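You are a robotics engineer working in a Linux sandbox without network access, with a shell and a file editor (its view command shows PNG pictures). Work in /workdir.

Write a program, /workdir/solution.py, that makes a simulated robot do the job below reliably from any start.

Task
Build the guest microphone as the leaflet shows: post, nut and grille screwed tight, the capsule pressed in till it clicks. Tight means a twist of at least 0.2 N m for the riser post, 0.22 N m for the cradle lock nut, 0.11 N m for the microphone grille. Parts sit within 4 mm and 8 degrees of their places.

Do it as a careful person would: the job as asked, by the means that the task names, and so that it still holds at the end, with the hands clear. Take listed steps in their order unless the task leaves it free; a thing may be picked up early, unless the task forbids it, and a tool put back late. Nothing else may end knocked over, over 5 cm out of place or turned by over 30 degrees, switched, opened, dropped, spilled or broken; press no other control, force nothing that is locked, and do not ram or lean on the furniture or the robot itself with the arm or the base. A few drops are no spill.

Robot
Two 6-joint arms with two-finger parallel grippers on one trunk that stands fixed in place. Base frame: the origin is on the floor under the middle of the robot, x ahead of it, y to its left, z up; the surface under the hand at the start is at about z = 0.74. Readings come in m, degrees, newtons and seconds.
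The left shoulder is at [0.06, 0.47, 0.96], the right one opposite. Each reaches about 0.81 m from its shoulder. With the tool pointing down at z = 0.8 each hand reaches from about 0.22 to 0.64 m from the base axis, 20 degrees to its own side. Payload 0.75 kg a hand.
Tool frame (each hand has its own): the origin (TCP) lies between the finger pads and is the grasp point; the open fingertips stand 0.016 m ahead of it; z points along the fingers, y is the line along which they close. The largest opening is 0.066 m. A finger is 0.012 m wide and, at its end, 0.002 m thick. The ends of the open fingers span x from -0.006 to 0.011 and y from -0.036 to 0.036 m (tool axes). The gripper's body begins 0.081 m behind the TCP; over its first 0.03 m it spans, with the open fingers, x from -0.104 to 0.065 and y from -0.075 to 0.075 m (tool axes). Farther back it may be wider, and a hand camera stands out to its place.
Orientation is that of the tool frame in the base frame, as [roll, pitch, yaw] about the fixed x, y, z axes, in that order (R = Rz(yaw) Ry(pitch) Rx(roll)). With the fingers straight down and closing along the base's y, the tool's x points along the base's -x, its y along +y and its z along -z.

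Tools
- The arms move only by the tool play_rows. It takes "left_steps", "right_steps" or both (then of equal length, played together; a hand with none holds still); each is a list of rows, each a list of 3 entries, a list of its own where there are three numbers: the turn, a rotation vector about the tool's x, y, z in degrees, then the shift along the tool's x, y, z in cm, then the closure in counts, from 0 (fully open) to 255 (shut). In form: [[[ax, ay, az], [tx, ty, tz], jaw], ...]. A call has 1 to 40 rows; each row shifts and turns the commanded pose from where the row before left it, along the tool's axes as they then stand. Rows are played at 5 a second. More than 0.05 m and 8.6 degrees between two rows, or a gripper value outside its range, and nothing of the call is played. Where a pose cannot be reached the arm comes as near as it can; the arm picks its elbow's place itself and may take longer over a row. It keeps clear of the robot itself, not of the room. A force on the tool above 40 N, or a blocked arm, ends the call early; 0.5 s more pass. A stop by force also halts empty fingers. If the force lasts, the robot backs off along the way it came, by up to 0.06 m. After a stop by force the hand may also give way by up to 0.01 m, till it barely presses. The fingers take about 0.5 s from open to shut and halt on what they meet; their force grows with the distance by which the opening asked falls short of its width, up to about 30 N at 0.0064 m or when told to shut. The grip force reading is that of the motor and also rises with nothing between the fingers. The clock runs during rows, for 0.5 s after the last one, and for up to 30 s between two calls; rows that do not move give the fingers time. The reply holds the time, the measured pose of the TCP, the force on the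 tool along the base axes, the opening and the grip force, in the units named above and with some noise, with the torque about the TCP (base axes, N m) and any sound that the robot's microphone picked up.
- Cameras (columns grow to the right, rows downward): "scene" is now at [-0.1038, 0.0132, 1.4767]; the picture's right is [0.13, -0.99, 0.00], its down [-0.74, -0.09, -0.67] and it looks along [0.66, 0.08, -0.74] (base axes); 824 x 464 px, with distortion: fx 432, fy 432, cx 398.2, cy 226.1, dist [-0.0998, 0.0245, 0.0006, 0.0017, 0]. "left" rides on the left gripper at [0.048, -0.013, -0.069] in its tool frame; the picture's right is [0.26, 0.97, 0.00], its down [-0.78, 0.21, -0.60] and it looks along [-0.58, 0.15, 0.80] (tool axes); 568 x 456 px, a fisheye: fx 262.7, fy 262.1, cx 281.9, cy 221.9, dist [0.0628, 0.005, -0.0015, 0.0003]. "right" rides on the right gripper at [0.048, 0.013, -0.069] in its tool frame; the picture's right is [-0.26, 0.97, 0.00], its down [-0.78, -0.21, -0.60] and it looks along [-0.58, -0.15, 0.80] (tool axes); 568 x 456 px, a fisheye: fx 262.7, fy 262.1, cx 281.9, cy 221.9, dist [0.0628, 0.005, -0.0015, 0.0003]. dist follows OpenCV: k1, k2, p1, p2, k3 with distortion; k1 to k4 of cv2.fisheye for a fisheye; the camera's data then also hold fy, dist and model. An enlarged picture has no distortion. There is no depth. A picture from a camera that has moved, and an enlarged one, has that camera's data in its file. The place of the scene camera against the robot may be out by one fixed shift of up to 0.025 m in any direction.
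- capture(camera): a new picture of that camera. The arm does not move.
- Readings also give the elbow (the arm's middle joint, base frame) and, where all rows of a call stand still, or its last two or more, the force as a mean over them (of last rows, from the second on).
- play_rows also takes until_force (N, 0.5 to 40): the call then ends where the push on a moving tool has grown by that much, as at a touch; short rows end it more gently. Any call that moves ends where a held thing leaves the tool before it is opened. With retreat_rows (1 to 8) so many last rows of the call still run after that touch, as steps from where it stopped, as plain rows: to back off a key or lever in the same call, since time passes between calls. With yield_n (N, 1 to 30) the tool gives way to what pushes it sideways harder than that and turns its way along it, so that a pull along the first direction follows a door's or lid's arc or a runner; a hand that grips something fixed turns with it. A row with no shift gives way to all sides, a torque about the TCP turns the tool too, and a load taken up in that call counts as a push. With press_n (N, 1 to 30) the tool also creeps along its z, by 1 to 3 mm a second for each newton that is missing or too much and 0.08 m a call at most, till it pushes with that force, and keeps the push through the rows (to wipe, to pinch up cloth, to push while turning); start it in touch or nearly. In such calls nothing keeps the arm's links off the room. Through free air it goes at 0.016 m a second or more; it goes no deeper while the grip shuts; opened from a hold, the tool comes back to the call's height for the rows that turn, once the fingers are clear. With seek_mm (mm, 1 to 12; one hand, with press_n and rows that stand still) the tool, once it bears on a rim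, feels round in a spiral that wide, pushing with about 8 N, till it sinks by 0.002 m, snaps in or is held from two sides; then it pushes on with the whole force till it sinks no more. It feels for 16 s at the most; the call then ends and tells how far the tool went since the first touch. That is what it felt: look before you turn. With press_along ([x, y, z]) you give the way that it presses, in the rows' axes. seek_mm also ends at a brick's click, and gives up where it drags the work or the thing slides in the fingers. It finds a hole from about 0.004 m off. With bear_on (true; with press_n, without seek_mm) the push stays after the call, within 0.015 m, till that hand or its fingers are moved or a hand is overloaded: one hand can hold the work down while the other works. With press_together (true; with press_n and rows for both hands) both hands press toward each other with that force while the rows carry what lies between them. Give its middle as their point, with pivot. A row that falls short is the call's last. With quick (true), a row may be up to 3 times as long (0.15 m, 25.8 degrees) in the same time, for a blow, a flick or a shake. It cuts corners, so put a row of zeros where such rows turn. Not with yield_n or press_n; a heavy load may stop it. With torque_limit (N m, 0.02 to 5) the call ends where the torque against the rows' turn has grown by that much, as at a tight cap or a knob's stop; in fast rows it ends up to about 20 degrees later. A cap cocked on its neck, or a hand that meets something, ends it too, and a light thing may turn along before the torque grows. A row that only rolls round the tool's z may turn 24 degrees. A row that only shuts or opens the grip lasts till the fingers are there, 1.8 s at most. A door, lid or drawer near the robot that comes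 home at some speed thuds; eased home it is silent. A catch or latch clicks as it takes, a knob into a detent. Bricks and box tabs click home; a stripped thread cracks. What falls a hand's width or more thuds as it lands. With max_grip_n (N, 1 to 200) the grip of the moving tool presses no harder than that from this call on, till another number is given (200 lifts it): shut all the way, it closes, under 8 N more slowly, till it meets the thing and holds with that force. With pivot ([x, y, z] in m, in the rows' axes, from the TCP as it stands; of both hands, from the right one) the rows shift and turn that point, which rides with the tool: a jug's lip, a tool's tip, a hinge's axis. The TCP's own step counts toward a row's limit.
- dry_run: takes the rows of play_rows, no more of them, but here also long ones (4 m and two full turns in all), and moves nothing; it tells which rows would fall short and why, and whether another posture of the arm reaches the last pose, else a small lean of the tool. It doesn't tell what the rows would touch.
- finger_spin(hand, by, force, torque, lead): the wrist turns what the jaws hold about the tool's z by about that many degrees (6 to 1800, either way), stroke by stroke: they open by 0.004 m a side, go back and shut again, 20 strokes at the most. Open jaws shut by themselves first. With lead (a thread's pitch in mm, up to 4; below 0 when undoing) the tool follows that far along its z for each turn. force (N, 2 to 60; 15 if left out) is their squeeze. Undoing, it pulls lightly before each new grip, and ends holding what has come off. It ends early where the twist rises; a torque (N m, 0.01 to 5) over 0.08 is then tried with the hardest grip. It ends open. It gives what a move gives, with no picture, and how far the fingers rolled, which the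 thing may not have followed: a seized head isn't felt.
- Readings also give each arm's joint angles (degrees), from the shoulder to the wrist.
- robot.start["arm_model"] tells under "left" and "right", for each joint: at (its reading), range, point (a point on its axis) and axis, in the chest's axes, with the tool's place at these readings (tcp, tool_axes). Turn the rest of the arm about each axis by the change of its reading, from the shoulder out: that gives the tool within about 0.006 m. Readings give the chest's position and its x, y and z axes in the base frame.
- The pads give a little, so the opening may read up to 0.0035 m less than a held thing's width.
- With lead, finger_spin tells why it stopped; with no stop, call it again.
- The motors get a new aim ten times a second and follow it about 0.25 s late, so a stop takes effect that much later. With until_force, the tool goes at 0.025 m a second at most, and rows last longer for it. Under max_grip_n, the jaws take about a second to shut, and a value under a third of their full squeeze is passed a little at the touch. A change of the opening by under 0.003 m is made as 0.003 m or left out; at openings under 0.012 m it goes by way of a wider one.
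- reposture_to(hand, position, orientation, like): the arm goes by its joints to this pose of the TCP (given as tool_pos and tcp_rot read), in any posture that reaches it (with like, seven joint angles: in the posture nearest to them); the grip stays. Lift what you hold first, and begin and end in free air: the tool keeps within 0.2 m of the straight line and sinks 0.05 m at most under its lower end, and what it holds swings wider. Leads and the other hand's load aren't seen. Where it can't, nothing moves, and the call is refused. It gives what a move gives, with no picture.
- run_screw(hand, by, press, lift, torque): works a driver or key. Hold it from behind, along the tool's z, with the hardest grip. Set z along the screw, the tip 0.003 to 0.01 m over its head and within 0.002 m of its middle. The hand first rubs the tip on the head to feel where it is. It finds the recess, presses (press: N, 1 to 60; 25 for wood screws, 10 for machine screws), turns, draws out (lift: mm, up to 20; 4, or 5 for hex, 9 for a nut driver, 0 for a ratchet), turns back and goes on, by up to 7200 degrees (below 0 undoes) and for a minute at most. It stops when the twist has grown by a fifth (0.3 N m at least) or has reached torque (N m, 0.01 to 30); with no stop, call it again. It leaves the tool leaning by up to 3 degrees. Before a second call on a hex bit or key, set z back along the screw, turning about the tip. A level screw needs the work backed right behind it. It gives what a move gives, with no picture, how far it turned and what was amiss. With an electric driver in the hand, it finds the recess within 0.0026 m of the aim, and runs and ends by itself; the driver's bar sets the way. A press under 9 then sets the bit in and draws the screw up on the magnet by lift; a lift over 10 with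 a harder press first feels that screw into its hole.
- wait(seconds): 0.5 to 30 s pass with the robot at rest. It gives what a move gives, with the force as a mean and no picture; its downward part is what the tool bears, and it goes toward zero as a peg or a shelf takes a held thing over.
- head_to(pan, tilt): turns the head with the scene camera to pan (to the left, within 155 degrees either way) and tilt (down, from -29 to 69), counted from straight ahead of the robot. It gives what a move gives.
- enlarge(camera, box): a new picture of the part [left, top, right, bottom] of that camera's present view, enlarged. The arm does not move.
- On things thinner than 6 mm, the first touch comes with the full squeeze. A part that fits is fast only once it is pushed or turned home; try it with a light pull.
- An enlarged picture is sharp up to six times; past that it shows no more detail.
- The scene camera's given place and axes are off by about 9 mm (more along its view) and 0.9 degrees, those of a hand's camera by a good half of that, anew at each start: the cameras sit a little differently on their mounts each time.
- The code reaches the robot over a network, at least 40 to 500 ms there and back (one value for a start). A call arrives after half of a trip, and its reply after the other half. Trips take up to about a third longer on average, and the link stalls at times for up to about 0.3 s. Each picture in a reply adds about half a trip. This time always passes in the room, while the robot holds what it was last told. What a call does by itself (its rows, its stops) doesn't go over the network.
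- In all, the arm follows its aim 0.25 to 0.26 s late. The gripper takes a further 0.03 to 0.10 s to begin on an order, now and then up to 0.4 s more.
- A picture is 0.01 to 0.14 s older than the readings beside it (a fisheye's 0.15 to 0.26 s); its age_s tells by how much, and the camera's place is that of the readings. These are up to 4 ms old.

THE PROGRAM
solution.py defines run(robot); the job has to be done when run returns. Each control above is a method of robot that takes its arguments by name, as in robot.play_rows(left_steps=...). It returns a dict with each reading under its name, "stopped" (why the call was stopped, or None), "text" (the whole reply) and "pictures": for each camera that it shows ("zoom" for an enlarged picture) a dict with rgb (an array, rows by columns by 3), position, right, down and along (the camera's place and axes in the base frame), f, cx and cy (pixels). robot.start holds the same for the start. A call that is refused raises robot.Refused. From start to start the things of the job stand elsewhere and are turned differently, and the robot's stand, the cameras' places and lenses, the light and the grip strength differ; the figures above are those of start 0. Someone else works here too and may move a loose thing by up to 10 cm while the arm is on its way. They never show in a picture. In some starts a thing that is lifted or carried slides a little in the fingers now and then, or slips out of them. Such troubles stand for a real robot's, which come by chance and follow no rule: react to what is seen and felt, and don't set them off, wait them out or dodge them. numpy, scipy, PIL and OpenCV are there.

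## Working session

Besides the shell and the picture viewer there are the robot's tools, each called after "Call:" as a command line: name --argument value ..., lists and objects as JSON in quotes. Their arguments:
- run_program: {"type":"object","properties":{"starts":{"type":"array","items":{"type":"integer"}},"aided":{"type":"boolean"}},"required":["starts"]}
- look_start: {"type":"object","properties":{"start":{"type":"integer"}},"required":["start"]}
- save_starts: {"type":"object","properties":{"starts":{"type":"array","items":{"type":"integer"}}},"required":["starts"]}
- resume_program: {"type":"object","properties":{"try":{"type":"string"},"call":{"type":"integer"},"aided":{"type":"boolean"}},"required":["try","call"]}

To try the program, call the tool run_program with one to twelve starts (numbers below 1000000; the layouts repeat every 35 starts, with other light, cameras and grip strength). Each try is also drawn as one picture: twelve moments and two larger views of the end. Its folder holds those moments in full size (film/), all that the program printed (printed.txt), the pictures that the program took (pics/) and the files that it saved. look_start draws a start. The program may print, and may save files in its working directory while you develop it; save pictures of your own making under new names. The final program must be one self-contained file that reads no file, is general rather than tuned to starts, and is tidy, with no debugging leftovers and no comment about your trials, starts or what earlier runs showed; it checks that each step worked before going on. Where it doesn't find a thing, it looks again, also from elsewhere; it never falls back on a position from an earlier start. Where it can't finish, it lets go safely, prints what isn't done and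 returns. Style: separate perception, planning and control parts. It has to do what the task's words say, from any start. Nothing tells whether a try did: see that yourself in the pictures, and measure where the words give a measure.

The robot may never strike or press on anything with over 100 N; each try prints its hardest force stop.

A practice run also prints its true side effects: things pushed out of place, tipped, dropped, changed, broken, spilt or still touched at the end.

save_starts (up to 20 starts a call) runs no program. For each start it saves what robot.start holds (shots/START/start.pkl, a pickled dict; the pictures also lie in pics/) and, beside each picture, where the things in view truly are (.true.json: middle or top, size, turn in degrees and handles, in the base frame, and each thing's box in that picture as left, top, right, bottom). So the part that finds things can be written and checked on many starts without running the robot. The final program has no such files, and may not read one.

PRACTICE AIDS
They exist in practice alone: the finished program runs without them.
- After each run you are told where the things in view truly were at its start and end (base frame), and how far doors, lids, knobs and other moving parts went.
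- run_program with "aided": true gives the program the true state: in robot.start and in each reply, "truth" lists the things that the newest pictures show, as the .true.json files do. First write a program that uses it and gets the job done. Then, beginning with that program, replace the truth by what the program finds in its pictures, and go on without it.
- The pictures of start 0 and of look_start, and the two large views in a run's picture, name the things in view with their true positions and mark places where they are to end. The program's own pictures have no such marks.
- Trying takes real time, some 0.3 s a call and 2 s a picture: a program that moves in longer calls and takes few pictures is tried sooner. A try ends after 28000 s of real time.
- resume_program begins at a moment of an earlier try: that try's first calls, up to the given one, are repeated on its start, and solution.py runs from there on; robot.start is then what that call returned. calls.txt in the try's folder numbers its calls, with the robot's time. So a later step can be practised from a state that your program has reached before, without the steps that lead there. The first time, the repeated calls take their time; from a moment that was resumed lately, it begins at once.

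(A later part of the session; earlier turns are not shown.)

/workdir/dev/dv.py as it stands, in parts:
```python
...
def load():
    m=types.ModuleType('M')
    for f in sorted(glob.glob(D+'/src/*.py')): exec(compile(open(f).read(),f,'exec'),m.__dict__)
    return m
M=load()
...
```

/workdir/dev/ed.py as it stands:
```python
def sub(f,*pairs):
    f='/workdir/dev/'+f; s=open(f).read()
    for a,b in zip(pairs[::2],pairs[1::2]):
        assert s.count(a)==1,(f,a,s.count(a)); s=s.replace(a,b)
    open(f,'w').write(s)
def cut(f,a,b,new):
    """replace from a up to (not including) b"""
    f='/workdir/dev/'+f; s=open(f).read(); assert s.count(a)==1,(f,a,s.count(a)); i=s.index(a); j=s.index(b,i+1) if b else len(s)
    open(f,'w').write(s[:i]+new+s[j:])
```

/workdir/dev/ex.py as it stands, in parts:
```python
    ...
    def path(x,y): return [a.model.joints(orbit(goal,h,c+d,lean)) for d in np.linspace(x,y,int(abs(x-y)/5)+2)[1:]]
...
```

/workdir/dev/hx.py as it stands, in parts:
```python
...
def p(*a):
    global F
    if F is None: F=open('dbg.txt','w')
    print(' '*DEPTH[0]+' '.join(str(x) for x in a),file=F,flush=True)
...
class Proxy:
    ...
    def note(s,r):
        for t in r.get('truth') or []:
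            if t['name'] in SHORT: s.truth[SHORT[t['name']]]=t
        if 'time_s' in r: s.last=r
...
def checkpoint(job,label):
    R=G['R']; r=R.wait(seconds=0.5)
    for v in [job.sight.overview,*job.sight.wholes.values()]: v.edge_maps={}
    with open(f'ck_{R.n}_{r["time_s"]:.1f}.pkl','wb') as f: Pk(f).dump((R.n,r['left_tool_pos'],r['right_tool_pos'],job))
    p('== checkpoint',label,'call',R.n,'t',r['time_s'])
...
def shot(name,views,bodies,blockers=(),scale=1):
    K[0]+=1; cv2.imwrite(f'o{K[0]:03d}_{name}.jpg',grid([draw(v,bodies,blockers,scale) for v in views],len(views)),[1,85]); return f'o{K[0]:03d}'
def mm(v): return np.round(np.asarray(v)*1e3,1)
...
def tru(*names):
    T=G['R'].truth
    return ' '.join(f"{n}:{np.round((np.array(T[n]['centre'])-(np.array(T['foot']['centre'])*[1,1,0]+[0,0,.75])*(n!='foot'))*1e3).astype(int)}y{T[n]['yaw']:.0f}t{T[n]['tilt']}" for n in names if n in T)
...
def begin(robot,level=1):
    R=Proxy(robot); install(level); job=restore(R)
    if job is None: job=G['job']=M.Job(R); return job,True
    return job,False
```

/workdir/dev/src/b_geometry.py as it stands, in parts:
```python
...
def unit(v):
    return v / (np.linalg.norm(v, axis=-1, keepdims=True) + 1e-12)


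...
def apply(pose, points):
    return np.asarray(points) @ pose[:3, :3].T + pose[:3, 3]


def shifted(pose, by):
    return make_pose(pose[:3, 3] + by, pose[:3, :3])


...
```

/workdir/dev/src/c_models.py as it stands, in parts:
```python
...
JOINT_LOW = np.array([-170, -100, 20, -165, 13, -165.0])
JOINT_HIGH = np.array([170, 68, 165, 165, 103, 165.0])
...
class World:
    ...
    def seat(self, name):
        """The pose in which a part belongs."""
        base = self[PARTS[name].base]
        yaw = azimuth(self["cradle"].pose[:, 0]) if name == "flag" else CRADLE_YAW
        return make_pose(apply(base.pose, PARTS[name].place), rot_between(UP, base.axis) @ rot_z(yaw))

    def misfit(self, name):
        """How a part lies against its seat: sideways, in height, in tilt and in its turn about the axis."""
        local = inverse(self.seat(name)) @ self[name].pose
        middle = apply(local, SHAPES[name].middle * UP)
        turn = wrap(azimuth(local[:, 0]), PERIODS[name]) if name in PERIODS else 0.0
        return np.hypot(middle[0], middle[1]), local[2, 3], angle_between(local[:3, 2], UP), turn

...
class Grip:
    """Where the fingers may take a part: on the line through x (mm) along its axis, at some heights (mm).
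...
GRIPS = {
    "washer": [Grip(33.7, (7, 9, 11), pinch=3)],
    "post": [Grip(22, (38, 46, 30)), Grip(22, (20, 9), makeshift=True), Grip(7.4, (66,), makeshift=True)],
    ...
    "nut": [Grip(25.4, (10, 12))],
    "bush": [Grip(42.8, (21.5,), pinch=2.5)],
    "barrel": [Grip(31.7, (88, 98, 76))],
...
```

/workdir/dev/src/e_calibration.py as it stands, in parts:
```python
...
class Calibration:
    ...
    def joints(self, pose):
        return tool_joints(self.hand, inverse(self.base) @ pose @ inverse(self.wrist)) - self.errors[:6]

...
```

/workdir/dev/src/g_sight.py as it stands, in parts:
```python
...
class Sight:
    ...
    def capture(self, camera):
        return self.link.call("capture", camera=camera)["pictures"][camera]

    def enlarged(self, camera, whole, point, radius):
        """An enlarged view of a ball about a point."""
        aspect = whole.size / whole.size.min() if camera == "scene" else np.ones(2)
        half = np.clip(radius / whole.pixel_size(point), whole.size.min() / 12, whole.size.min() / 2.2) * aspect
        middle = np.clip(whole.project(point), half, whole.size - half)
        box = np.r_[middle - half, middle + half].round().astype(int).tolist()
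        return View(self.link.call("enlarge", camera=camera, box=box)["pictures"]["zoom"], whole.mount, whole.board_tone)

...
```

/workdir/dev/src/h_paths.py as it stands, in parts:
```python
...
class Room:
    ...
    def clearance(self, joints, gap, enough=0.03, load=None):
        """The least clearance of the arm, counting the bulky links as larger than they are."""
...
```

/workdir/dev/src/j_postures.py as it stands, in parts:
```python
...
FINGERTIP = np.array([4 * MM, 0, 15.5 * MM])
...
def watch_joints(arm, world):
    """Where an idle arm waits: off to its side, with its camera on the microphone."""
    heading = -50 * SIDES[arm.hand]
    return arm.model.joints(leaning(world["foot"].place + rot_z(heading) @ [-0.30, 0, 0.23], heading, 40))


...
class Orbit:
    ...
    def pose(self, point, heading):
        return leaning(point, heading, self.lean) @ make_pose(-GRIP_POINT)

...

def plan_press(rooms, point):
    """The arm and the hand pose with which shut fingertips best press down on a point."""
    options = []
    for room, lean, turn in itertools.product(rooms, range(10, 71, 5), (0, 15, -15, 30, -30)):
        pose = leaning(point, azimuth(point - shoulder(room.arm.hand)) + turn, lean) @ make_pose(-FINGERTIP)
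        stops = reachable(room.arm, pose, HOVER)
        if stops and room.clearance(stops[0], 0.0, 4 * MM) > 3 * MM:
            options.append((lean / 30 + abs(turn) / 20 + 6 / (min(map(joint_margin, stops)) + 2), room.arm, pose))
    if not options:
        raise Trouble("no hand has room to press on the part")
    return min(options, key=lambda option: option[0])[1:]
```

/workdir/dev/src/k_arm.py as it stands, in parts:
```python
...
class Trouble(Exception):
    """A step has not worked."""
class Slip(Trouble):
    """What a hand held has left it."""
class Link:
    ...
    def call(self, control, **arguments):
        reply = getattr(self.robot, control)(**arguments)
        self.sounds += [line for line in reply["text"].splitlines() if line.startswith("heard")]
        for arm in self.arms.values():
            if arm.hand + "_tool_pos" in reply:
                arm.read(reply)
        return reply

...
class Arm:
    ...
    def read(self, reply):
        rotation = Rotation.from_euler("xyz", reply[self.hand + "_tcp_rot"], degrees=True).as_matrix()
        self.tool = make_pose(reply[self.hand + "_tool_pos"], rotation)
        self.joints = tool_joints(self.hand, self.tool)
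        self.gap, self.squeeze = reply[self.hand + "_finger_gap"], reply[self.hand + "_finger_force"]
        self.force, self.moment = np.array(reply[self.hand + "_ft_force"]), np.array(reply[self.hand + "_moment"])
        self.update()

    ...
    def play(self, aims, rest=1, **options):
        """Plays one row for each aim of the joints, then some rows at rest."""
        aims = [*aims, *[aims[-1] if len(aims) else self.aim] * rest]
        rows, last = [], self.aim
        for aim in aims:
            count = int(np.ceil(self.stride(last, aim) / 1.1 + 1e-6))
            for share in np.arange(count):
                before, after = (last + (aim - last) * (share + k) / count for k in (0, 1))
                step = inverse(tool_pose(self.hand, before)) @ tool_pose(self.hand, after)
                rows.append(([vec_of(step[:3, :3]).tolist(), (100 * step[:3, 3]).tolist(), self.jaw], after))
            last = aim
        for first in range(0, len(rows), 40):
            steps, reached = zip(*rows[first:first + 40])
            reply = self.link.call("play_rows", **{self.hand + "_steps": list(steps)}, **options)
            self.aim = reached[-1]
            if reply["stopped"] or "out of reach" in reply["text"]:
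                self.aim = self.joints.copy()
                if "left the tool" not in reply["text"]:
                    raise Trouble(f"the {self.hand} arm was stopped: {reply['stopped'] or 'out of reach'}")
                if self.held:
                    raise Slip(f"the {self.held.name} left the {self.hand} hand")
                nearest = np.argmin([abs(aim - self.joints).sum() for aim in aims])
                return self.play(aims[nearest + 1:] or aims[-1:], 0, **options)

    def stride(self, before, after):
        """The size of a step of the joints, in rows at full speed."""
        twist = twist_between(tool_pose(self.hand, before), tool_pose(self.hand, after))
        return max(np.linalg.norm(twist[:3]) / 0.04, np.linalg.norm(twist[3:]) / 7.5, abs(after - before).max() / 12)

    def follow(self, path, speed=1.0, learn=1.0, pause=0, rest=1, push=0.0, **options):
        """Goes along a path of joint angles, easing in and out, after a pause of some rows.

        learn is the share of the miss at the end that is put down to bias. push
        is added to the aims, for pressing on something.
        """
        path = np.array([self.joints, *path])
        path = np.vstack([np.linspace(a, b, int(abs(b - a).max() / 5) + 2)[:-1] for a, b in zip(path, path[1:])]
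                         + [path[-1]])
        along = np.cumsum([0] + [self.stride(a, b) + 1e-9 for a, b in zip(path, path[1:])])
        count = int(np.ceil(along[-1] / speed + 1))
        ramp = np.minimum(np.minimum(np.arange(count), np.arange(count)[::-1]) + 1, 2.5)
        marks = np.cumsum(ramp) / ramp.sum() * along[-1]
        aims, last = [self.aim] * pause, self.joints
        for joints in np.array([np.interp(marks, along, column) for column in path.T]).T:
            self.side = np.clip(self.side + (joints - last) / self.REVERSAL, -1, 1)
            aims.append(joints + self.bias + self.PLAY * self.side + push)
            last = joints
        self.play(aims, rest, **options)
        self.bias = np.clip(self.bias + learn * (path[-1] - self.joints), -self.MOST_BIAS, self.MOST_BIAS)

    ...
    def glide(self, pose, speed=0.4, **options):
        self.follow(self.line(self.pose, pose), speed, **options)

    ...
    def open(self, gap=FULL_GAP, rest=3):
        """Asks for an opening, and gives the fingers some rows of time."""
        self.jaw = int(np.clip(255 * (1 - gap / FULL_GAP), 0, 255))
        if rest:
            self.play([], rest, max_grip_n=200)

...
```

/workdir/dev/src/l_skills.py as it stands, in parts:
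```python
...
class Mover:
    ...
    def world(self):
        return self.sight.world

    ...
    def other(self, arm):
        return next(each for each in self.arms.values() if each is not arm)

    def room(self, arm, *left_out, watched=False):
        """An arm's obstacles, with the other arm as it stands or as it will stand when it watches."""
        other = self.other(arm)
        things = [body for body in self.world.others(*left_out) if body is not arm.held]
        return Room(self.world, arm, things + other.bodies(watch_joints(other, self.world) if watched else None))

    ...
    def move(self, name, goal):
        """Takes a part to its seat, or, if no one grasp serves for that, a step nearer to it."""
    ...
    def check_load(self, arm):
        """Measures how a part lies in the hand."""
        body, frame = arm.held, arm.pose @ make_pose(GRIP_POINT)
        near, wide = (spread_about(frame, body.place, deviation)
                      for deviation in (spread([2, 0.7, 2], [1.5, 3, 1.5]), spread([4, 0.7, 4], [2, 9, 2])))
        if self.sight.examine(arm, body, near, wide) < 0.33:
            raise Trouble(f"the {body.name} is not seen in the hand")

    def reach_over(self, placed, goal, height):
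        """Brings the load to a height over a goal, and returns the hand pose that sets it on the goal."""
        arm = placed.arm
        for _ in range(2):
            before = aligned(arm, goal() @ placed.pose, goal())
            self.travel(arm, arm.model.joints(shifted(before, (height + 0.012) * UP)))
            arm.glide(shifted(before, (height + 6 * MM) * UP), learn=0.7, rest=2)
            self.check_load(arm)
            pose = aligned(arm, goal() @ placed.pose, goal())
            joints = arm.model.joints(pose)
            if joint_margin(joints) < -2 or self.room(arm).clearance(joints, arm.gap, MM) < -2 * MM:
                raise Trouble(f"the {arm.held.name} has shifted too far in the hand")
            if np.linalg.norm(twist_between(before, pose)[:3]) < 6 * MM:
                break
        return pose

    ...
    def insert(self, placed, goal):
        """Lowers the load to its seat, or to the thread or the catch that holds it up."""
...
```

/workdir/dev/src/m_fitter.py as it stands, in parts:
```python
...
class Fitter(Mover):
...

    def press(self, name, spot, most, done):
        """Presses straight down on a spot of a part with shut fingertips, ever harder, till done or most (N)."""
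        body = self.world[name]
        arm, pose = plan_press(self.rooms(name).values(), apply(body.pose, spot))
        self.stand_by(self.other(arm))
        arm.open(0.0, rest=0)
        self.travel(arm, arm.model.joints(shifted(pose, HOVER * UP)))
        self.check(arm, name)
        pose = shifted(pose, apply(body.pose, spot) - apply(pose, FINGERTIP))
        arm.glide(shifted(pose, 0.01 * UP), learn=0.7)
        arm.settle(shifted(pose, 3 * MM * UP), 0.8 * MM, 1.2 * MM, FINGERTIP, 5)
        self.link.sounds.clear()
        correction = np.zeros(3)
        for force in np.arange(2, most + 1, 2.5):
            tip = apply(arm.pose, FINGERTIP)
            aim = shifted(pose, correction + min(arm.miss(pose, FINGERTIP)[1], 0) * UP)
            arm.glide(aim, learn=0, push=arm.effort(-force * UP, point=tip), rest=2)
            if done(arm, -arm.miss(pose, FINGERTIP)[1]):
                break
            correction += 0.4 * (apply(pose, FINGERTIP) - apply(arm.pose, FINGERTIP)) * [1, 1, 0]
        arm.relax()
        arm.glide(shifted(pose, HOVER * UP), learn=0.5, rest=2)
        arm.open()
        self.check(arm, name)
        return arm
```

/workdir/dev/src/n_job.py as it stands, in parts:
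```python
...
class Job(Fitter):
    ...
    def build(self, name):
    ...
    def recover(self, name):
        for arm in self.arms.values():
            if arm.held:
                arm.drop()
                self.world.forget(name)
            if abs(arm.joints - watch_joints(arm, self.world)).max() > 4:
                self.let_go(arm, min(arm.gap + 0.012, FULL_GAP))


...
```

```bash
/workdir/dev/see 036 2 2 3 4 5; cat /workdir/runs/036_start1/calls.txt | tail -100 | head -20 | tr '\n' ';'
```

```text
538 1055.8 s wait;539 1055.9 s capture;540 1056.7 s enlarge;541 1056.8 s enlarge;542 1057.3 s enlarge;543 1058.0 s enlarge;544 1058.8 s enlarge;545 1059.5 s enlarge;546 1061.1 s enlarge;547 1061.9 s enlarge;548 1062.8 s enlarge;549 1066.0 s play_rows;550 1066.0 s capture;551 1066.2 s enlarge;552 1066.5 s capture;553 1069.8 s play_rows;554 1069.9 s capture;555 1074.0 s play_rows;556 1074.1 s capture;557 1077.8 s play_rows;
```

View /workdir/dev/v/a.png

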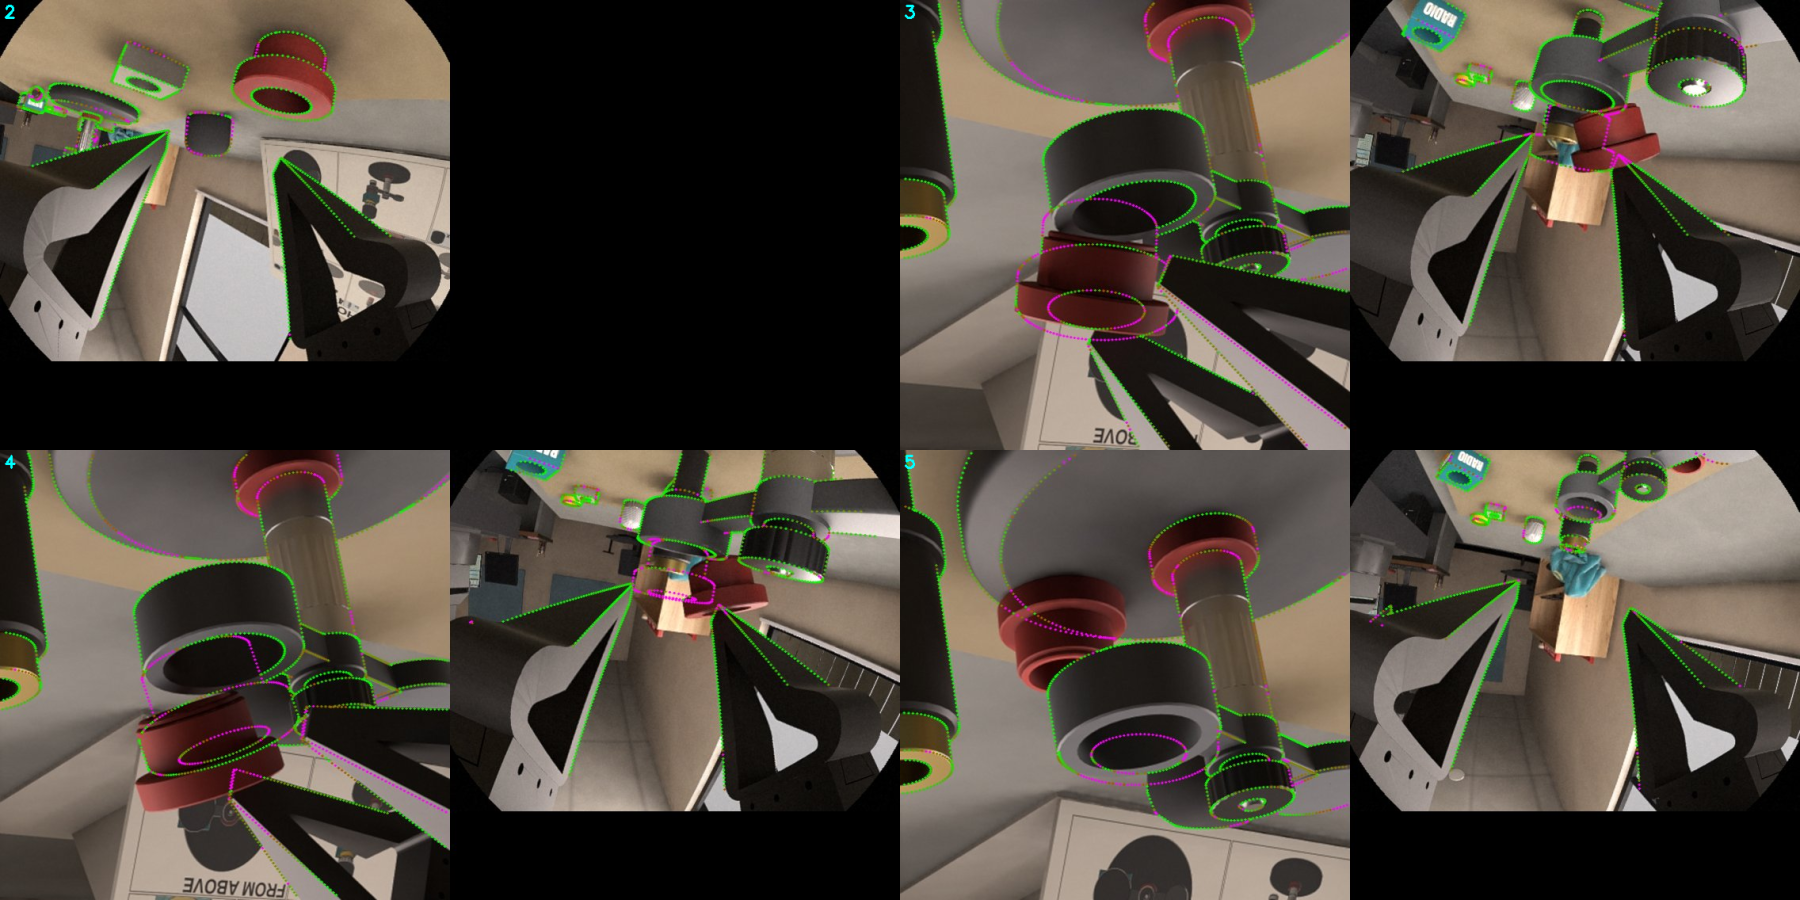

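```bash
cd /workdir; cat > solution.py <<'E'
import sys; sys.path.insert(0,'/workdir/dev')
from hx import *
def run(robot):
    job,fresh=begin(robot,2); R=G['R']; a=job.arms['left']
    pl0=R.robot.play_rows
    def pl(**k):
        r=pl0(**k); R.note(r)
        if a.held: a.read(r); p('   call',len(k['left_steps']),'gap',a.gap,a.squeeze,'F',a.force,'grip',mm(apply(a.pose,GRIP_POINT)-job.world['foot'].place),tru('bush','cradle'))
        return r
    R.play_rows=pl
    def stop(*x,**k): raise ValueError
    M.Job.check_load=stop
    pl1=M.Arm.play
    def play(s,aims,rest=1,**k):
        if s.held and len(aims)>8:
            for i in range(0,len(aims),3): pl1(s,aims[i:i+3],0,**k)
            return pl1(s,[],rest,**k)
        return pl1(s,aims,rest,**k)
    try:
        p(list(R.capture(camera='left').keys()))
        job.build('bush')
    except Exception: p(traceback.format_exc()[-100:])
E
```

```text
(no output)
```

Call:
resume_program --try "035_start1" --call 583 --aided true

```text
start 1: the program ran to its end; ended at 1144 s after 12 calls; force stops 0; side effects: none; picture: runs/037_start1/film.png
truly, at the start (base frame, m): red damping washer middle [0.437, 0.155, 0.754], turned -72.0 degrees; grey shock cradle middle [0.385, 0.301, 0.759], turned -90.0 degrees; red cradle bush middle [0.575, 0.292, 0.762], turned -12.0 degrees; microphone barrel middle [0.505, -0.136, 0.809], turned -90.0 degrees; teal station flag middle [0.351, -0.199, 0.766], turned 57.0 degrees; yellow marker ring middle [0.358, -0.409, 0.755], turned -116.0 degrees; foam windscreen middle [0.644, 0.12, 0.772], turned -108.0 degrees; riser post middle [0.573, 0.202, 0.761], turned -12.0 degrees; cradle lock nut middle [0.453, 0.212, 0.756], turned -151.0 degrees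; microphone capsule middle [0.396, -0.055, 0.762], turned -3.0 degrees; microphone grille middle [0.481, -0.363, 0.774], turned -2.0 degrees; beige parts board middle [0.465, -0.015, 0.76], turned -90.0 degrees; cast microphone foot middle [0.505, -0.015, 0.772], turned -90.0 degrees
truly, at the end (base frame, m): red damping washer middle [0.503, -0.015, 0.778], turned -11.0 degrees; grey shock cradle middle [0.501, -0.019, 0.848], turned -102.0 degrees; red cradle bush middle [0.576, 0.293, 0.762], turned -14.0 degrees; microphone barrel middle [0.505, -0.136, 0.809], turned -90.0 degrees; teal station flag middle [0.351, -0.199, 0.766], turned 57.0 degrees; yellow marker ring middle [0.358, -0.409, 0.755], turned -116.0 degrees; foam windscreen middle [0.644, 0.12, 0.772], turned -108.0 degrees; riser post middle [0.502, -0.015, 0.823], turned 48.0 degrees; cradle lock nut middle [0.502, -0.015, 0.856], turned 120.0 degrees; microphone capsule middle [0.396, -0.055, 0.762], turned -3.0 degrees; microphone grille middle [0.481, -0.363, 0.774], turned -2.0 degrees; cast microphone foot middle [0.502, -0.015, 0.772], turned -92.0 degrees; beige parts board middle [0.465, -0.015, 0.76], turned -90.0 degrees
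```

```bash
W=220 /workdir/dev/log; cd /workdir/runs/036_start1; python - <<'E'
import numpy as np
np.set_printoptions(precision=2,suppress=True,linewidth=200)
d=np.loadtxt('follow.txt')
for r in d[:14]:
    j0,t,aim,side,b,j=r[3:39].reshape(6,6); print(r[:2].astype(int),t,'miss',j-t,'side',side,'F',r[39:42])
E
```

```text
=== 037_start1
restored /workdir/runs/035_start1/ck_49_1123.0.pkl 13.8
['stopped', 'text', 'taken', 'truth', 'pictures']
build bush [50 t1122]
 move bush [50 t1122]
  plan_move <left bush final=False lean 55 cam -0.8 h21.5 c1.0 [ -3  44  99 -93  44 130]> <left bush final=True lean 55 cam -0.8 h21.5 c1.2 [-42  50  63 -63  34  77]>
   locate right 0.73 [ 0.1  0.4 -0.1 -0.1 -0.  -0. ]
   examine o001 bush 0.84 err [0 0 1] tilt 0/0 yaw -12  eye ['l[0.2 0. ]']
  grasp True gap 41.5 sq 0.2
     call 5 gap 0.0415 0.1 F [ 2.9 -0.3 -1.8] grip [ 75.1 309.4  56. ] bush:[ 74 308  12]y-14t0 cradle:[-1 -4 98]y-102t0
  insert <left bush final=True lean 55 cam -0.8 h21.5 c1.2 [-42  50  63 -64  34  77]> [52 t1138]
      call 17 gap 0.0415 0.0 F [-3.3  3.4  1.1] grip [ -2.8 -50.9 144.7] bush:[ 74 308  12]y-14t0 cradle:[-1 -4 98]y-102t0
      call 4 gap 0.0415 0.1 F [-2.6  0.5  0.4] grip [ -8.8 -54.  135.2] bush:[ 74 308  12]y-14t0 cradle:[-1 -4 98]y-102t0
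1, in stop
    def stop(*x,**k): raise ValueError
                      ^^^^^^^^^^^^^^^^
ValueError

[0 0] [ 37.53 -23.37 137.65  18.79  25.94 -24.68] miss [-0.29 -0.4   0.3  -1.3   0.12  0.76] side [ 1. -1.  1.  1. -1. -1.] F [0.9 0.2 0.8]
[1 0] [ -3.06  38.89  99.94 -88.86  44.17 124.5 ] miss [-1.45  0.95 -0.52 -0.12  1.95 -0.72] side [ 1.  1. -1. -1. -1.  1.] F [-1.7 -0.6  0.6]
[1 0] [ -2.99  40.33  99.85 -90.53  44.28 126.85] miss [-0.28 -0.04 -0.15 -0.09 -0.23 -0.08] side [ 1.  1.  1. -1. -1.  1.] F [ 0.4 -0.5  1.8]
[1 0] [ -3.    43.1   99.28 -92.86  44.27 130.04] miss [-0.15 -0.22  0.35  0.45 -0.18 -0.66] side [ 1.    1.   -1.   -1.    0.79  1.  ] F [-3.  -0.9  2.2]
[1 0] [ -3.01  43.77  99.11 -93.39  44.28 130.76] miss [-0.04 -0.03 -0.08  0.52 -0.08 -0.46] side [ 1.  1. -1. -1.  1.  1.] F [-2.8 -0.7  1.1]
[1 1] [ -2.91  38.82  99.88 -88.79  44.6  124.43] miss [ 0.34  0.64 -0.36 -0.25  0.16  0.52] side [ 1. -1.  1.  1.  1. -1.] F [ 3.4 -1.4 -2.6]
[1 1] [-42.13  47.54  62.45 -59.49  35.46  72.1 ] miss [ 0.38 -0.52 -0.06  2.1  -0.85 -0.81] side [-1.  1. -1.  1. -1. -1.] F [-2.8  3.1  1.4]
[1 1] [-42.13  48.05  62.7  -60.42  35.05  73.22] miss [ 0.15  0.25 -0.47  0.62 -0.17 -0.48] side [-1.  1.  1. -1.  1.  1.] F [-1.6  1.6  0.8]
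[1 1] [-40.28  44.81  75.62 -95.79  34.08 110.34] miss [-0.06  0.57 -0.42 -0.4  -0.06  0.36] side [ 1. -1.  1. -1. -1.  1.] F [ 3.  -3.7 -2.9]
[1 1] [-40.29  45.45  75.69 -96.85  34.13 111.61] miss [ 0.02 -0.2   0.31 -0.4  -0.18  0.48] side [ 1.   -0.41  1.   -1.   -0.09  1.  ] F [ 2.  -1.3 -0.7]
[1 1] [-41.56  43.42  71.02 -66.92  31.89  83.15] miss [ 0.14  0.07  0.79 -0.75 -0.14  0.63] side [-1. -1. -1.  1.  1. -1.] F [ 0.1 -0.6 -2.7]
[1 1] [-41.56  43.42  71.02 -66.92  31.89  83.15] miss [ 0.03  0.02 -0.07  0.66  0.15 -0.47] side [-1. -1. -1.  1.  1. -1.] F [-0.7  0.  -1.7]
[1 1] [-41.56  43.42  71.02 -66.92  31.89  83.15] miss [-0.02 -0.01 -0.19  0.9   0.06 -0.77] side [-1.   -1.   -0.07 -1.   -0.22  1.  ] F [-0.1 -0.2 -1. ]
[1 1] [-41.59  43.41  70.83 -66.03  31.95  82.38] miss [-0.   -0.04  0.04 -0.17 -0.03  0.2 ] side [-1.   -1.   -0.07 -1.   -0.22  1.  ] F [ 0.5 -0.7 -1.2]
```

```bash
cd /workdir; python - <<'E'
import pickle
d=pickle.load(open('shots/1/start.pkl','rb'))
m=d['arm_model']['left']
print([j['range'] for j in m['joints']] if isinstance(m,dict) and 'joints' in m else m)
E
cd dev; python - <<'E'
from ed import *
sub('src/c_models.py','pinch=2.5)','pinch=5)','Grip(33.7, (7, 9, 11), pinch=3)','Grip(33.7, (7, 9, 11), pinch=4)')
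cut('src/k_arm.py','''            if reply["stopped"] or "out of reach"''','    def stride','''            if reply["stopped"] or "out of reach" in reply["text"]:
                self.aim = self.joints.copy()
                if "left the tool" in reply["text"]:
                    if self.held:
                        raise Slip(f"the {self.held.name} left the {self.hand} hand")
                    nearest = np.argmin([abs(aim - self.joints).sum() for aim in aims])
                    return self.play(aims[nearest + 1:] or aims[-1:], 0, **options)
                if reply["stopped"] or self.stride(self.joints, aims[-1]) > 0.5:
                    raise Trouble(f"the {self.hand} arm was stopped: {reply['stopped'] or 'out of reach'}")
                return

''')
sub('src/k_arm.py','''            aims.append(joints + self.bias + self.PLAY * self.side + push)''','''            aims.append(np.clip(joints + self.bias + self.PLAY * self.side + push, JOINT_LOW - 2, JOINT_HIGH + 2))''')
sub('src/l_skills.py','''(height + 0.012) * UP)))
            arm.glide(shifted(before, (height + 6 * MM) * UP), learn=0.7, rest=2)''','''(height + 0.024) * UP)))
            arm.glide(shifted(before, (height + 9 * MM) * UP), learn=0.7, rest=2)''',
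'near, wide) < 0.33:','near, wide) < 0.5:')
sub('src/n_job.py','''            if abs(arm.joints - watch_joints(arm, self.world)).max() > 4:
''','''            if self.room(arm).clearance(arm.joints, arm.gap) < 0.015:
''')
E
cat > ../solution.py <<'E'
import sys; sys.path.insert(0,'/workdir/dev')
from hx import *
def run(robot):
    job,fresh=begin(robot,2); R=G['R']
    try:
        job.link.call('wait',seconds=.5)
        for n in ('bush','barrel','flag','ring'):
            job.build(n); checkpoint(job,n)
    except Exception: p(traceback.format_exc()[-600:])
E
```

```text
{'at': [-46.18, -15.62, 0.0, 118.33, -0.15, 78.61, -46.17], 'range': [[-175.0, 175.0], [-104.0, 70.0], [0.0, 0.0], [2.0, 178.0], [-175.0, 175.0], [-105.0, 126.0], [-175.0, 175.0]], 'point': [[0.06, 0.47, -0.048], [0.06, 0.47, 0.0], [0.06, 0.47, 0.0], [0.0438, 0.4531, 0.305], [0.1789, 0.5939, 0.2609], [0.2464, 0.6643, 0.2389], [0.2445, 0.6627, 0.1342]], 'axis': [[0.0, 0.0, -1.0], [-0.7216, 0.6924, 0.0], [0.0, 0.0, 0.0], [-0.7216, 0.6924, 0.0], [-0.6754, -0.7039, 0.2201], [-0.7212, 0.6928, 0.0026], [0.0178, 0.0148, 0.9997]], 'slides': [False, False, False, False, False, False, False], 'tcp': [0.2429, 0.6613, 0.0392], 'tool_axes': [[-0.9999, -0.0004, 0.0171], [-0.0007, 0.9999, -0.0148], [-0.017, -0.0148, -0.9997]]}
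```

Call:
resume_program --try "035_start1" --call 583 --aided true

```text
start 1: the program ran to its end; ended at 1429 s after 227 calls; force stops 0; side effects: none; picture: runs/038_start1/film.png
truly, at the start (base frame, m): red damping washer middle [0.437, 0.155, 0.754], turned -72.0 degrees; grey shock cradle middle [0.385, 0.301, 0.759], turned -90.0 degrees; red cradle bush middle [0.575, 0.292, 0.762], turned -12.0 degrees; microphone barrel middle [0.505, -0.136, 0.809], turned -90.0 degrees; teal station flag middle [0.351, -0.199, 0.766], turned 57.0 degrees; yellow marker ring middle [0.358, -0.409, 0.755], turned -116.0 degrees; foam windscreen middle [0.644, 0.12, 0.772], turned -108.0 degrees; riser post middle [0.573, 0.202, 0.761], turned -12.0 degrees; cradle lock nut middle [0.453, 0.212, 0.756], turned -151.0 degrees; microphone capsule middle [0.396, -0.055, 0.762], turned -3.0 degrees; microphone grille middle [0.481, -0.363, 0.774], turned -2.0 degrees; beige parts board middle [0.465, -0.015, 0.76], turned -90.0 degrees; cast microphone foot middle [0.505, -0.015, 0.772], turned -90.0 degrees
truly, at the end (base frame, m): red damping washer middle [0.502, -0.015, 0.778], turned -13.0 degrees; grey shock cradle middle [0.5, -0.018, 0.848], turned -115.0 degrees; red cradle bush middle [0.478, -0.065, 0.854], turned -46.0 degrees; microphone barrel middle [0.478, -0.065, 0.871], turned 171.0 degrees; teal station flag middle [0.351, -0.199, 0.766], turned 57.0 degrees; yellow marker ring middle [0.358, -0.409, 0.755], turned -116.0 degrees; foam windscreen middle [0.644, 0.12, 0.772], turned -108.0 degrees; riser post middle [0.502, -0.015, 0.823], turned 36.0 degrees; cradle lock nut middle [0.502, -0.015, 0.856], turned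 108.0 degrees; microphone capsule middle [0.395, -0.055, 0.762], turned -3.0 degrees; microphone grille middle [0.481, -0.363, 0.774], turned -2.0 degrees; cast microphone foot middle [0.502, -0.015, 0.772], turned -92.0 degrees; beige parts board middle [0.465, -0.015, 0.76], turned -90.0 degrees
Trying again: the barrel does not go in.
```

```bash
W=220 /workdir/dev/log
```

```text
=== 038_start1
restored /workdir/runs/035_start1/ck_49_1123.0.pkl 13.8
build bush [50 t1123]
 move bush [50 t1123]
  plan_move <left bush final=False lean 55 cam -0.8 h21.5 c1.0 [ -3  44  99 -93  44 130]> <left bush final=True lean 55 cam -0.8 h21.5 c1.2 [-42  50  63 -63  34  77]>
   locate right 0.73 [ 0.1  0.2 -0.2 -0.  -0.   0. ]
   examine o001 bush 0.84 err [0 1 1] tilt 0/0 yaw -12  eye ['l[0.2 0. ]']
  grasp True gap 38.2 sq 1.3
  insert <left bush final=True lean 55 cam -0.8 h21.5 c1.2 [-42  50  63 -64  34  77]> [60 t1140]
   examine o002 bush 0.75 err [-1  0  1] tilt 1/0 yaw -31 misfit s2.7 h27.5 t1.3 y0.0 eye ['l[0.1 0.1]', 'r[0.7 0.1]']
   seek bush
  examine o003 bush 0.88 err [1 0 0] tilt 2/1 yaw -32 misfit s0.2 h9.8 t1.8 y0.0 eye ['l[0.1 0.1]', 'r[0.6 0.1]']
== checkpoint bush call 71 t 1154.5
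build barrel [71 t1154]
 move barrel [71 t1154]
  plan_move <right barrel final=False lean 75 cam 1.0 h88.0 c0.9 [ 25  39 114 137  52  21]> <right barrel final=True lean 75 cam 1.0 h88.0 c0.4 [ 28  36 100 109  50  45]>
   locate left 0.72 [-0.3 -0.1 -0.3 -0.   0.   0. ]
   examine o004 barrel 0.77 err [0 0 0] tilt 0/0 yaw -90  eye ['r[0.6 0.1]']
  grasp True gap 30.7 sq 32.5
  insert <right barrel final=True lean 75 cam 1.0 h88.0 c0.4 [ 28  36 100 110  51  44]> [81 t1173]
   examine o005 barrel 0.73 err [ 1 -2  1] tilt 2/2 yaw -69 misfit s2.1 h64.0 t2.0 y0.0 eye ['r[0.4 0.1]', 'l[0.4 0. ]']
   lower [54.  51.5 49.  46.5 36.5 26.5 16.5  6.5  2.  -0.5 -3. ] reached 51.8 side 1.0 F[1.  0.1 0.3] barrel:[-11 -55 172]y-69t1
   examine o006 barrel 0.77 err [ 1 -1  0] tilt 0/1 yaw -69 misfit s3.2 h68.3 t0.4 y0.0 eye ['r[0.3 0.1]', 'l[0.1 0.1]']
   settle False [ 0.7 -1.3 -1.2 -0.1  0.5 -0.3]
   lower [54.  51.5 49.  46.5 36.5 26.5 16.5  6.5  2.  -0.5 -3. ] reached 47.8 side 6.1 F[-1.6 -1.5 14.3] barrel:[-15 -51 169]y-68t3
    seek cradle
   examine o007 barrel 0.79 err [ 0 -1  0] tilt 2/2 yaw -68 misfit s3.9 h63.7 t2.3 y0.0 eye ['r[0.1 0.1]', 'l[0.3 0. ]']
   examine o008 barrel 0.77 err [ 1 -1  0] tilt 0/0 yaw -68 misfit s1.3 h65.6 t0.4 y0.0 eye ['r[0.2 0.1]', 'l[0.3 0. ]']
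   settle False [ 0.3 -0.7 -2.5 -0.1 -0.2 -0. ]
   lower [54.  51.5 49.  46.5 36.5 26.5 16.5  6.5  2.  -0.5 -3. ] reached 54.9 side 0.2 F[-0.1 -1.4 -0.2] barrel:[-19 -52 175]y-68t0
   examine o009 barrel 0.79 err [1 0 0] tilt 0/0 yaw -68 misfit s2.1 h67.3 t0.4 y0.0 eye ['r[0.1 0.1]', 'l[0.3 0. ]']
   settle False [ 1.2 -0.4  1.1  0.3  0.3 -0.2]
   lower [54.  51.5 49.  46.5 36.5 26.5 16.5  6.5  2.  -0.5 -3. ] reached 56.9 side 3.0 F[-1.1 -0.9  5.1] barrel:[-20 -50 177]y-68t1
   !! Trouble the barrel does not go in
  set_down <right barrel final=False lean 75 cam 1.0 h88.0 c0.9 [ 25  39 114 137  52  21]> [148 t1250]
   lower [ 3.   0.5 -1.5] reached 0.3 side 0.8 F[-1.8 -0.5  1.2] barrel:[   3 -122   59]y-86t1
 recover barrel [157 t1263]
 move barrel [157 t1263]
  plan_move <right barrel final=False lean 26 cam -0.4 h88.0 c0.9 [ 44  35  83 -25  44  61]> <right barrel final=True lean 25 cam -0.4 h88.0 c0.4 [ 40  33  74  15  50 -31]>
   examine o010 barrel 0.85 err [0 0 0] tilt 0/0 yaw -86  eye ['r[0.2 0.1]']
  grasp True gap 31.0 sq 32.8
  insert <right barrel final=True lean 25 cam -0.4 h88.0 c0.4 [ 40  33  74  15  50 -31]> [165 t1278]
   examine o011 barrel 0.80 err [ 0 -1  0] tilt 1/1 yaw -19 misfit s1.2 h64.8 t0.7 y0.0 eye ['r[0.3 0. ]', 'l[0.6 0.1]']
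   settle False [ 0.7 -0.7 -0.3  0.   0.1 -0.1]
   lower [54.  51.5 49.  46.5 36.5 26.5 16.5  6.5  2.  -0.5 -3. ] reached 46.7 side 7.2 F[1.7 0.7 9.9] barrel:[-21 -48 167]y-18t4
   examine o012 barrel 0.79 err [ 0 -1  1] tilt 2/2 yaw -15 misfit s2.5 h66.1 t1.8 y0.0 eye ['r[0.4 0.1]', 'l[0.6 0.1]']
   settle False [-0.2 -0.2  0.3 -0.1 -0.   0.2]
   lower [54.  51.5 49.  46.5 36.5 26.5 16.5  6.5  2.  -0.5 -3. ] reached 45.9 side 3.4 F[0.5 0.5 6.1] barrel:[-22 -49 167]y-15t2
   seek barrel
  examine o013 barrel 0.78 err [ 0 -1  1] tilt 8/8 yaw -20 misfit s2.7 h2.6 t7.8 y0.0 eye ['r[0.4 0. ]', 'l[0.5 0. ]']
 move barrel [205 t1325]
  plan_move <right barrel final=False lean 37 cam 0.6 h88.0 c0.9 [  55   36   73  -38   56 -100]> <right barrel final=True lean 45 cam 0.7 h88.0 c0.4 [32 33 82 52 49 94]>
   examine o014 barrel 0.76 err [ 0 -1  1] tilt 8/8 yaw -20 misfit s2.2 h2.6 t7.7 y0.0 eye ['r[0.1 0. ]', 'l[0.4 0.1]']
   settle False [-0.1 -0.5 -0.6 -0.2  0.3  0.2]
  grasp True gap 30.7 sq 32.6
  insert <right barrel final=True lean 45 cam 0.7 h88.0 c0.4 [32 33 82 51 49 94]> [217 t1345]
   examine o015 barrel 0.78 err [ 1 -1  0] tilt 3/3 yaw 77 misfit s2.4 h67.9 t3.2 y0.0 eye ['r[0.2 0.1]', 'l[0.8 0. ]']
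   settle False [ 0.2 -0.  -1.5 -0.1 -0.3  0.1]
   lower [54.  51.5 49.  46.5 36.5 26.5 16.5  6.5  2.  -0.5 -3. ] reached 45.4 side 2.6 F[ 1.8 -2.3  7.3] barrel:[-23 -50 166]y77t1
   seek barrel
  examine o016 barrel 0.80 err [ 0 -1  0] tilt 7/7 yaw 76 misfit s2.1 h2.1 t6.7 y0.0 eye ['r[0.3 0.1]', 'l[0.7 0.1]']
 move barrel [240 t1377]
  plan_move <right barrel final=False lean 48 cam -0.7 h88.0 c1.0 [ 58  35  79 -55  53  96]> <right barrel final=True lean 55 cam -0.8 h88.0 c0.4 [  29   34   86   69   50 -102]>
   examine o017 barrel 0.82 err [ 0 -1  0] tilt 7/7 yaw 76 misfit s2.1 h2.2 t6.7 y0.0 eye ['r[0.1 0. ]', 'l[0.4 0.1]']
  grasp True gap 30.7 sq 32.6
  insert <right barrel final=True lean 55 cam -0.8 h88.0 c0.4 [  29   34   86   68   50 -102]> [248 t1393]
   examine o018 barrel 0.77 err [ 1 -1  0] tilt 5/5 yaw 172 misfit s3.4 h64.5 t4.8 y0.0 eye ['r[0.6 0.1]', 'l[0.7 0. ]']
   settle False [-0.2  0.1  1.4  0.1 -0.1  0.2]
   lower [54.  51.5 49.  46.5 36.5 26.5 16.5  6.5  2.  -0.5 -3. ] reached -0.1 side 1.4 F[-3.4 -2.4  9.9] barrel:[-25 -50 121]y171t1
  examine o019 barrel 0.83 err [ 0 -1  0] tilt 1/1 yaw 171 misfit s0.5 h0.4 t0.7 y0.0 eye ['r[0.3 0. ]', 'l[0.7 0.1]']
 !! Trouble the barrel could not be built in
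Traceback (most recent call last):
  File "solution.py", line 8, in run
    job.build(n); checkpoint(job,n)
    ~~~~~~~~~^^^
  File "/workdir/dev/hx.py", line 88, in g
    try: r=f(*a,**k)
           ~^^^^^^^^
  File "/workdir/dev/src/n_job.py", line 22, in build
    raise Trouble(f"the {name} could not be built in")
M.Trouble: the barrel could not be built in
```

```bash
/workdir/dev/see 038 2 3 5 6 9 13 19
```

```text
(no output)
```

View /workdir/dev/v/a.png

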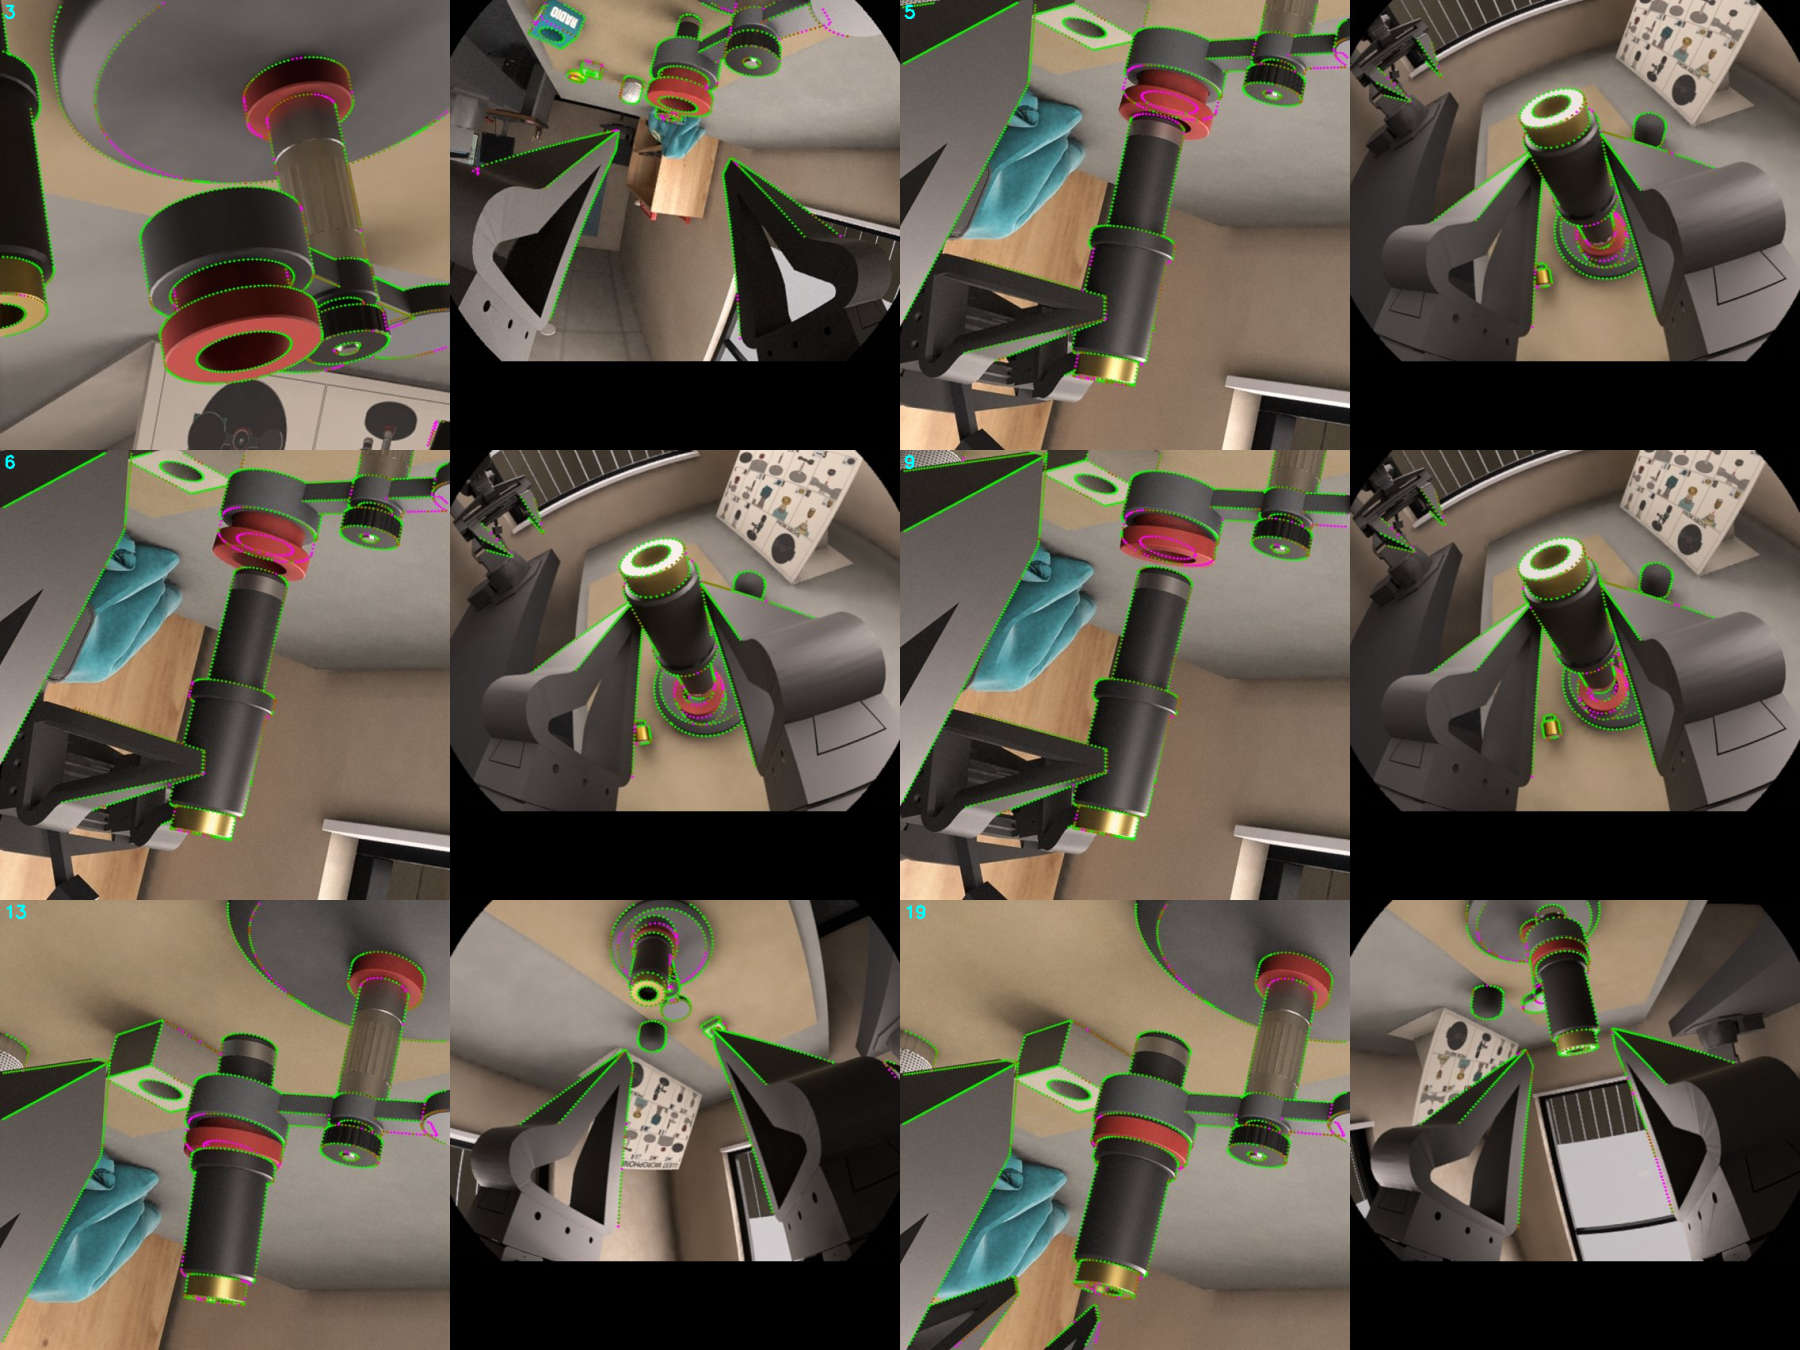

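```bash
cd /workdir/dev
python - <<'E'
from ed import *
sub('src/j_postures.py','''def plan_press(rooms, point):
    """The arm and the hand pose with which shut fingertips best press down on a point."""''','''def plan_press(rooms, point, gap):
    """The arm and the hand pose with which the fingertips, a gap apart, best press down about a point."""''',
'room.clearance(stops[0], 0.0, 4 * MM)','room.clearance(stops[0], gap, 4 * MM)','range(10, 71, 5)','range(0, 71, 5)')
sub('src/m_fitter.py','''    def press(self, name, spot, most, done):
        """Presses straight down on a spot of a part with shut fingertips, ever harder, till done or most (N)."""''','''    def press(self, name, spot, gap, most, done):
        """Presses down about a spot of a part with the fingertips a gap apart, ever harder, till done or most (N)."""''',
'apply(body.pose, spot))\n        self.stand_by','apply(body.pose, spot), gap)\n        self.stand_by','arm.open(0.0, rest=0)','arm.open(gap, rest=0)')
E
cat > ../solution.py <<'E'
import sys; sys.path.insert(0,'/workdir/dev')
from hx import *
def run(robot):
    job,fresh=begin(robot,2); R=G['R']; W=job.world
    try:
        job.link.call('wait',seconds=.5)
        job.move('bush',lambda:W.seat('bush'))
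        for rep in range(3):
            s,h,t,_=W.misfit('bush')
            if h<.0015 and t<3: break
            b=W['bush']; up=unit((b.pose[:3,:3].T@UP)*[1,1,0])
            spot,gap=(np.array([0,0,.025]),.033) if t<5 else (up*.017+[0,0,.025],0.)
            need=(apply(b.pose,spot)-W.seat('bush')[:3,3])[2]-.025; k=[0]
            def done(arm,depth):
                k[0]+=1; p(f'depth {depth*1e3:.1f}/{need*1e3:.1f}',arm.force,'tip',mm(apply(arm.pose,FINGERTIP)-W.seat('bush')[:3,3]),arm.gap,tru('foot','cradle','bush'))
                if k[0]%3==0:
                    o=job.other(arm); shot('press',[job.sight.enlarged(o.hand,job.sight.wholes[o.hand],b.middle,.05)],[],[])
                return depth>need+.002
            job.press('bush',spot,gap,20,done)
        checkpoint(job,'bush')
    except Exception: p(traceback.format_exc()[-600:])
E
```

```text
(no output)
```

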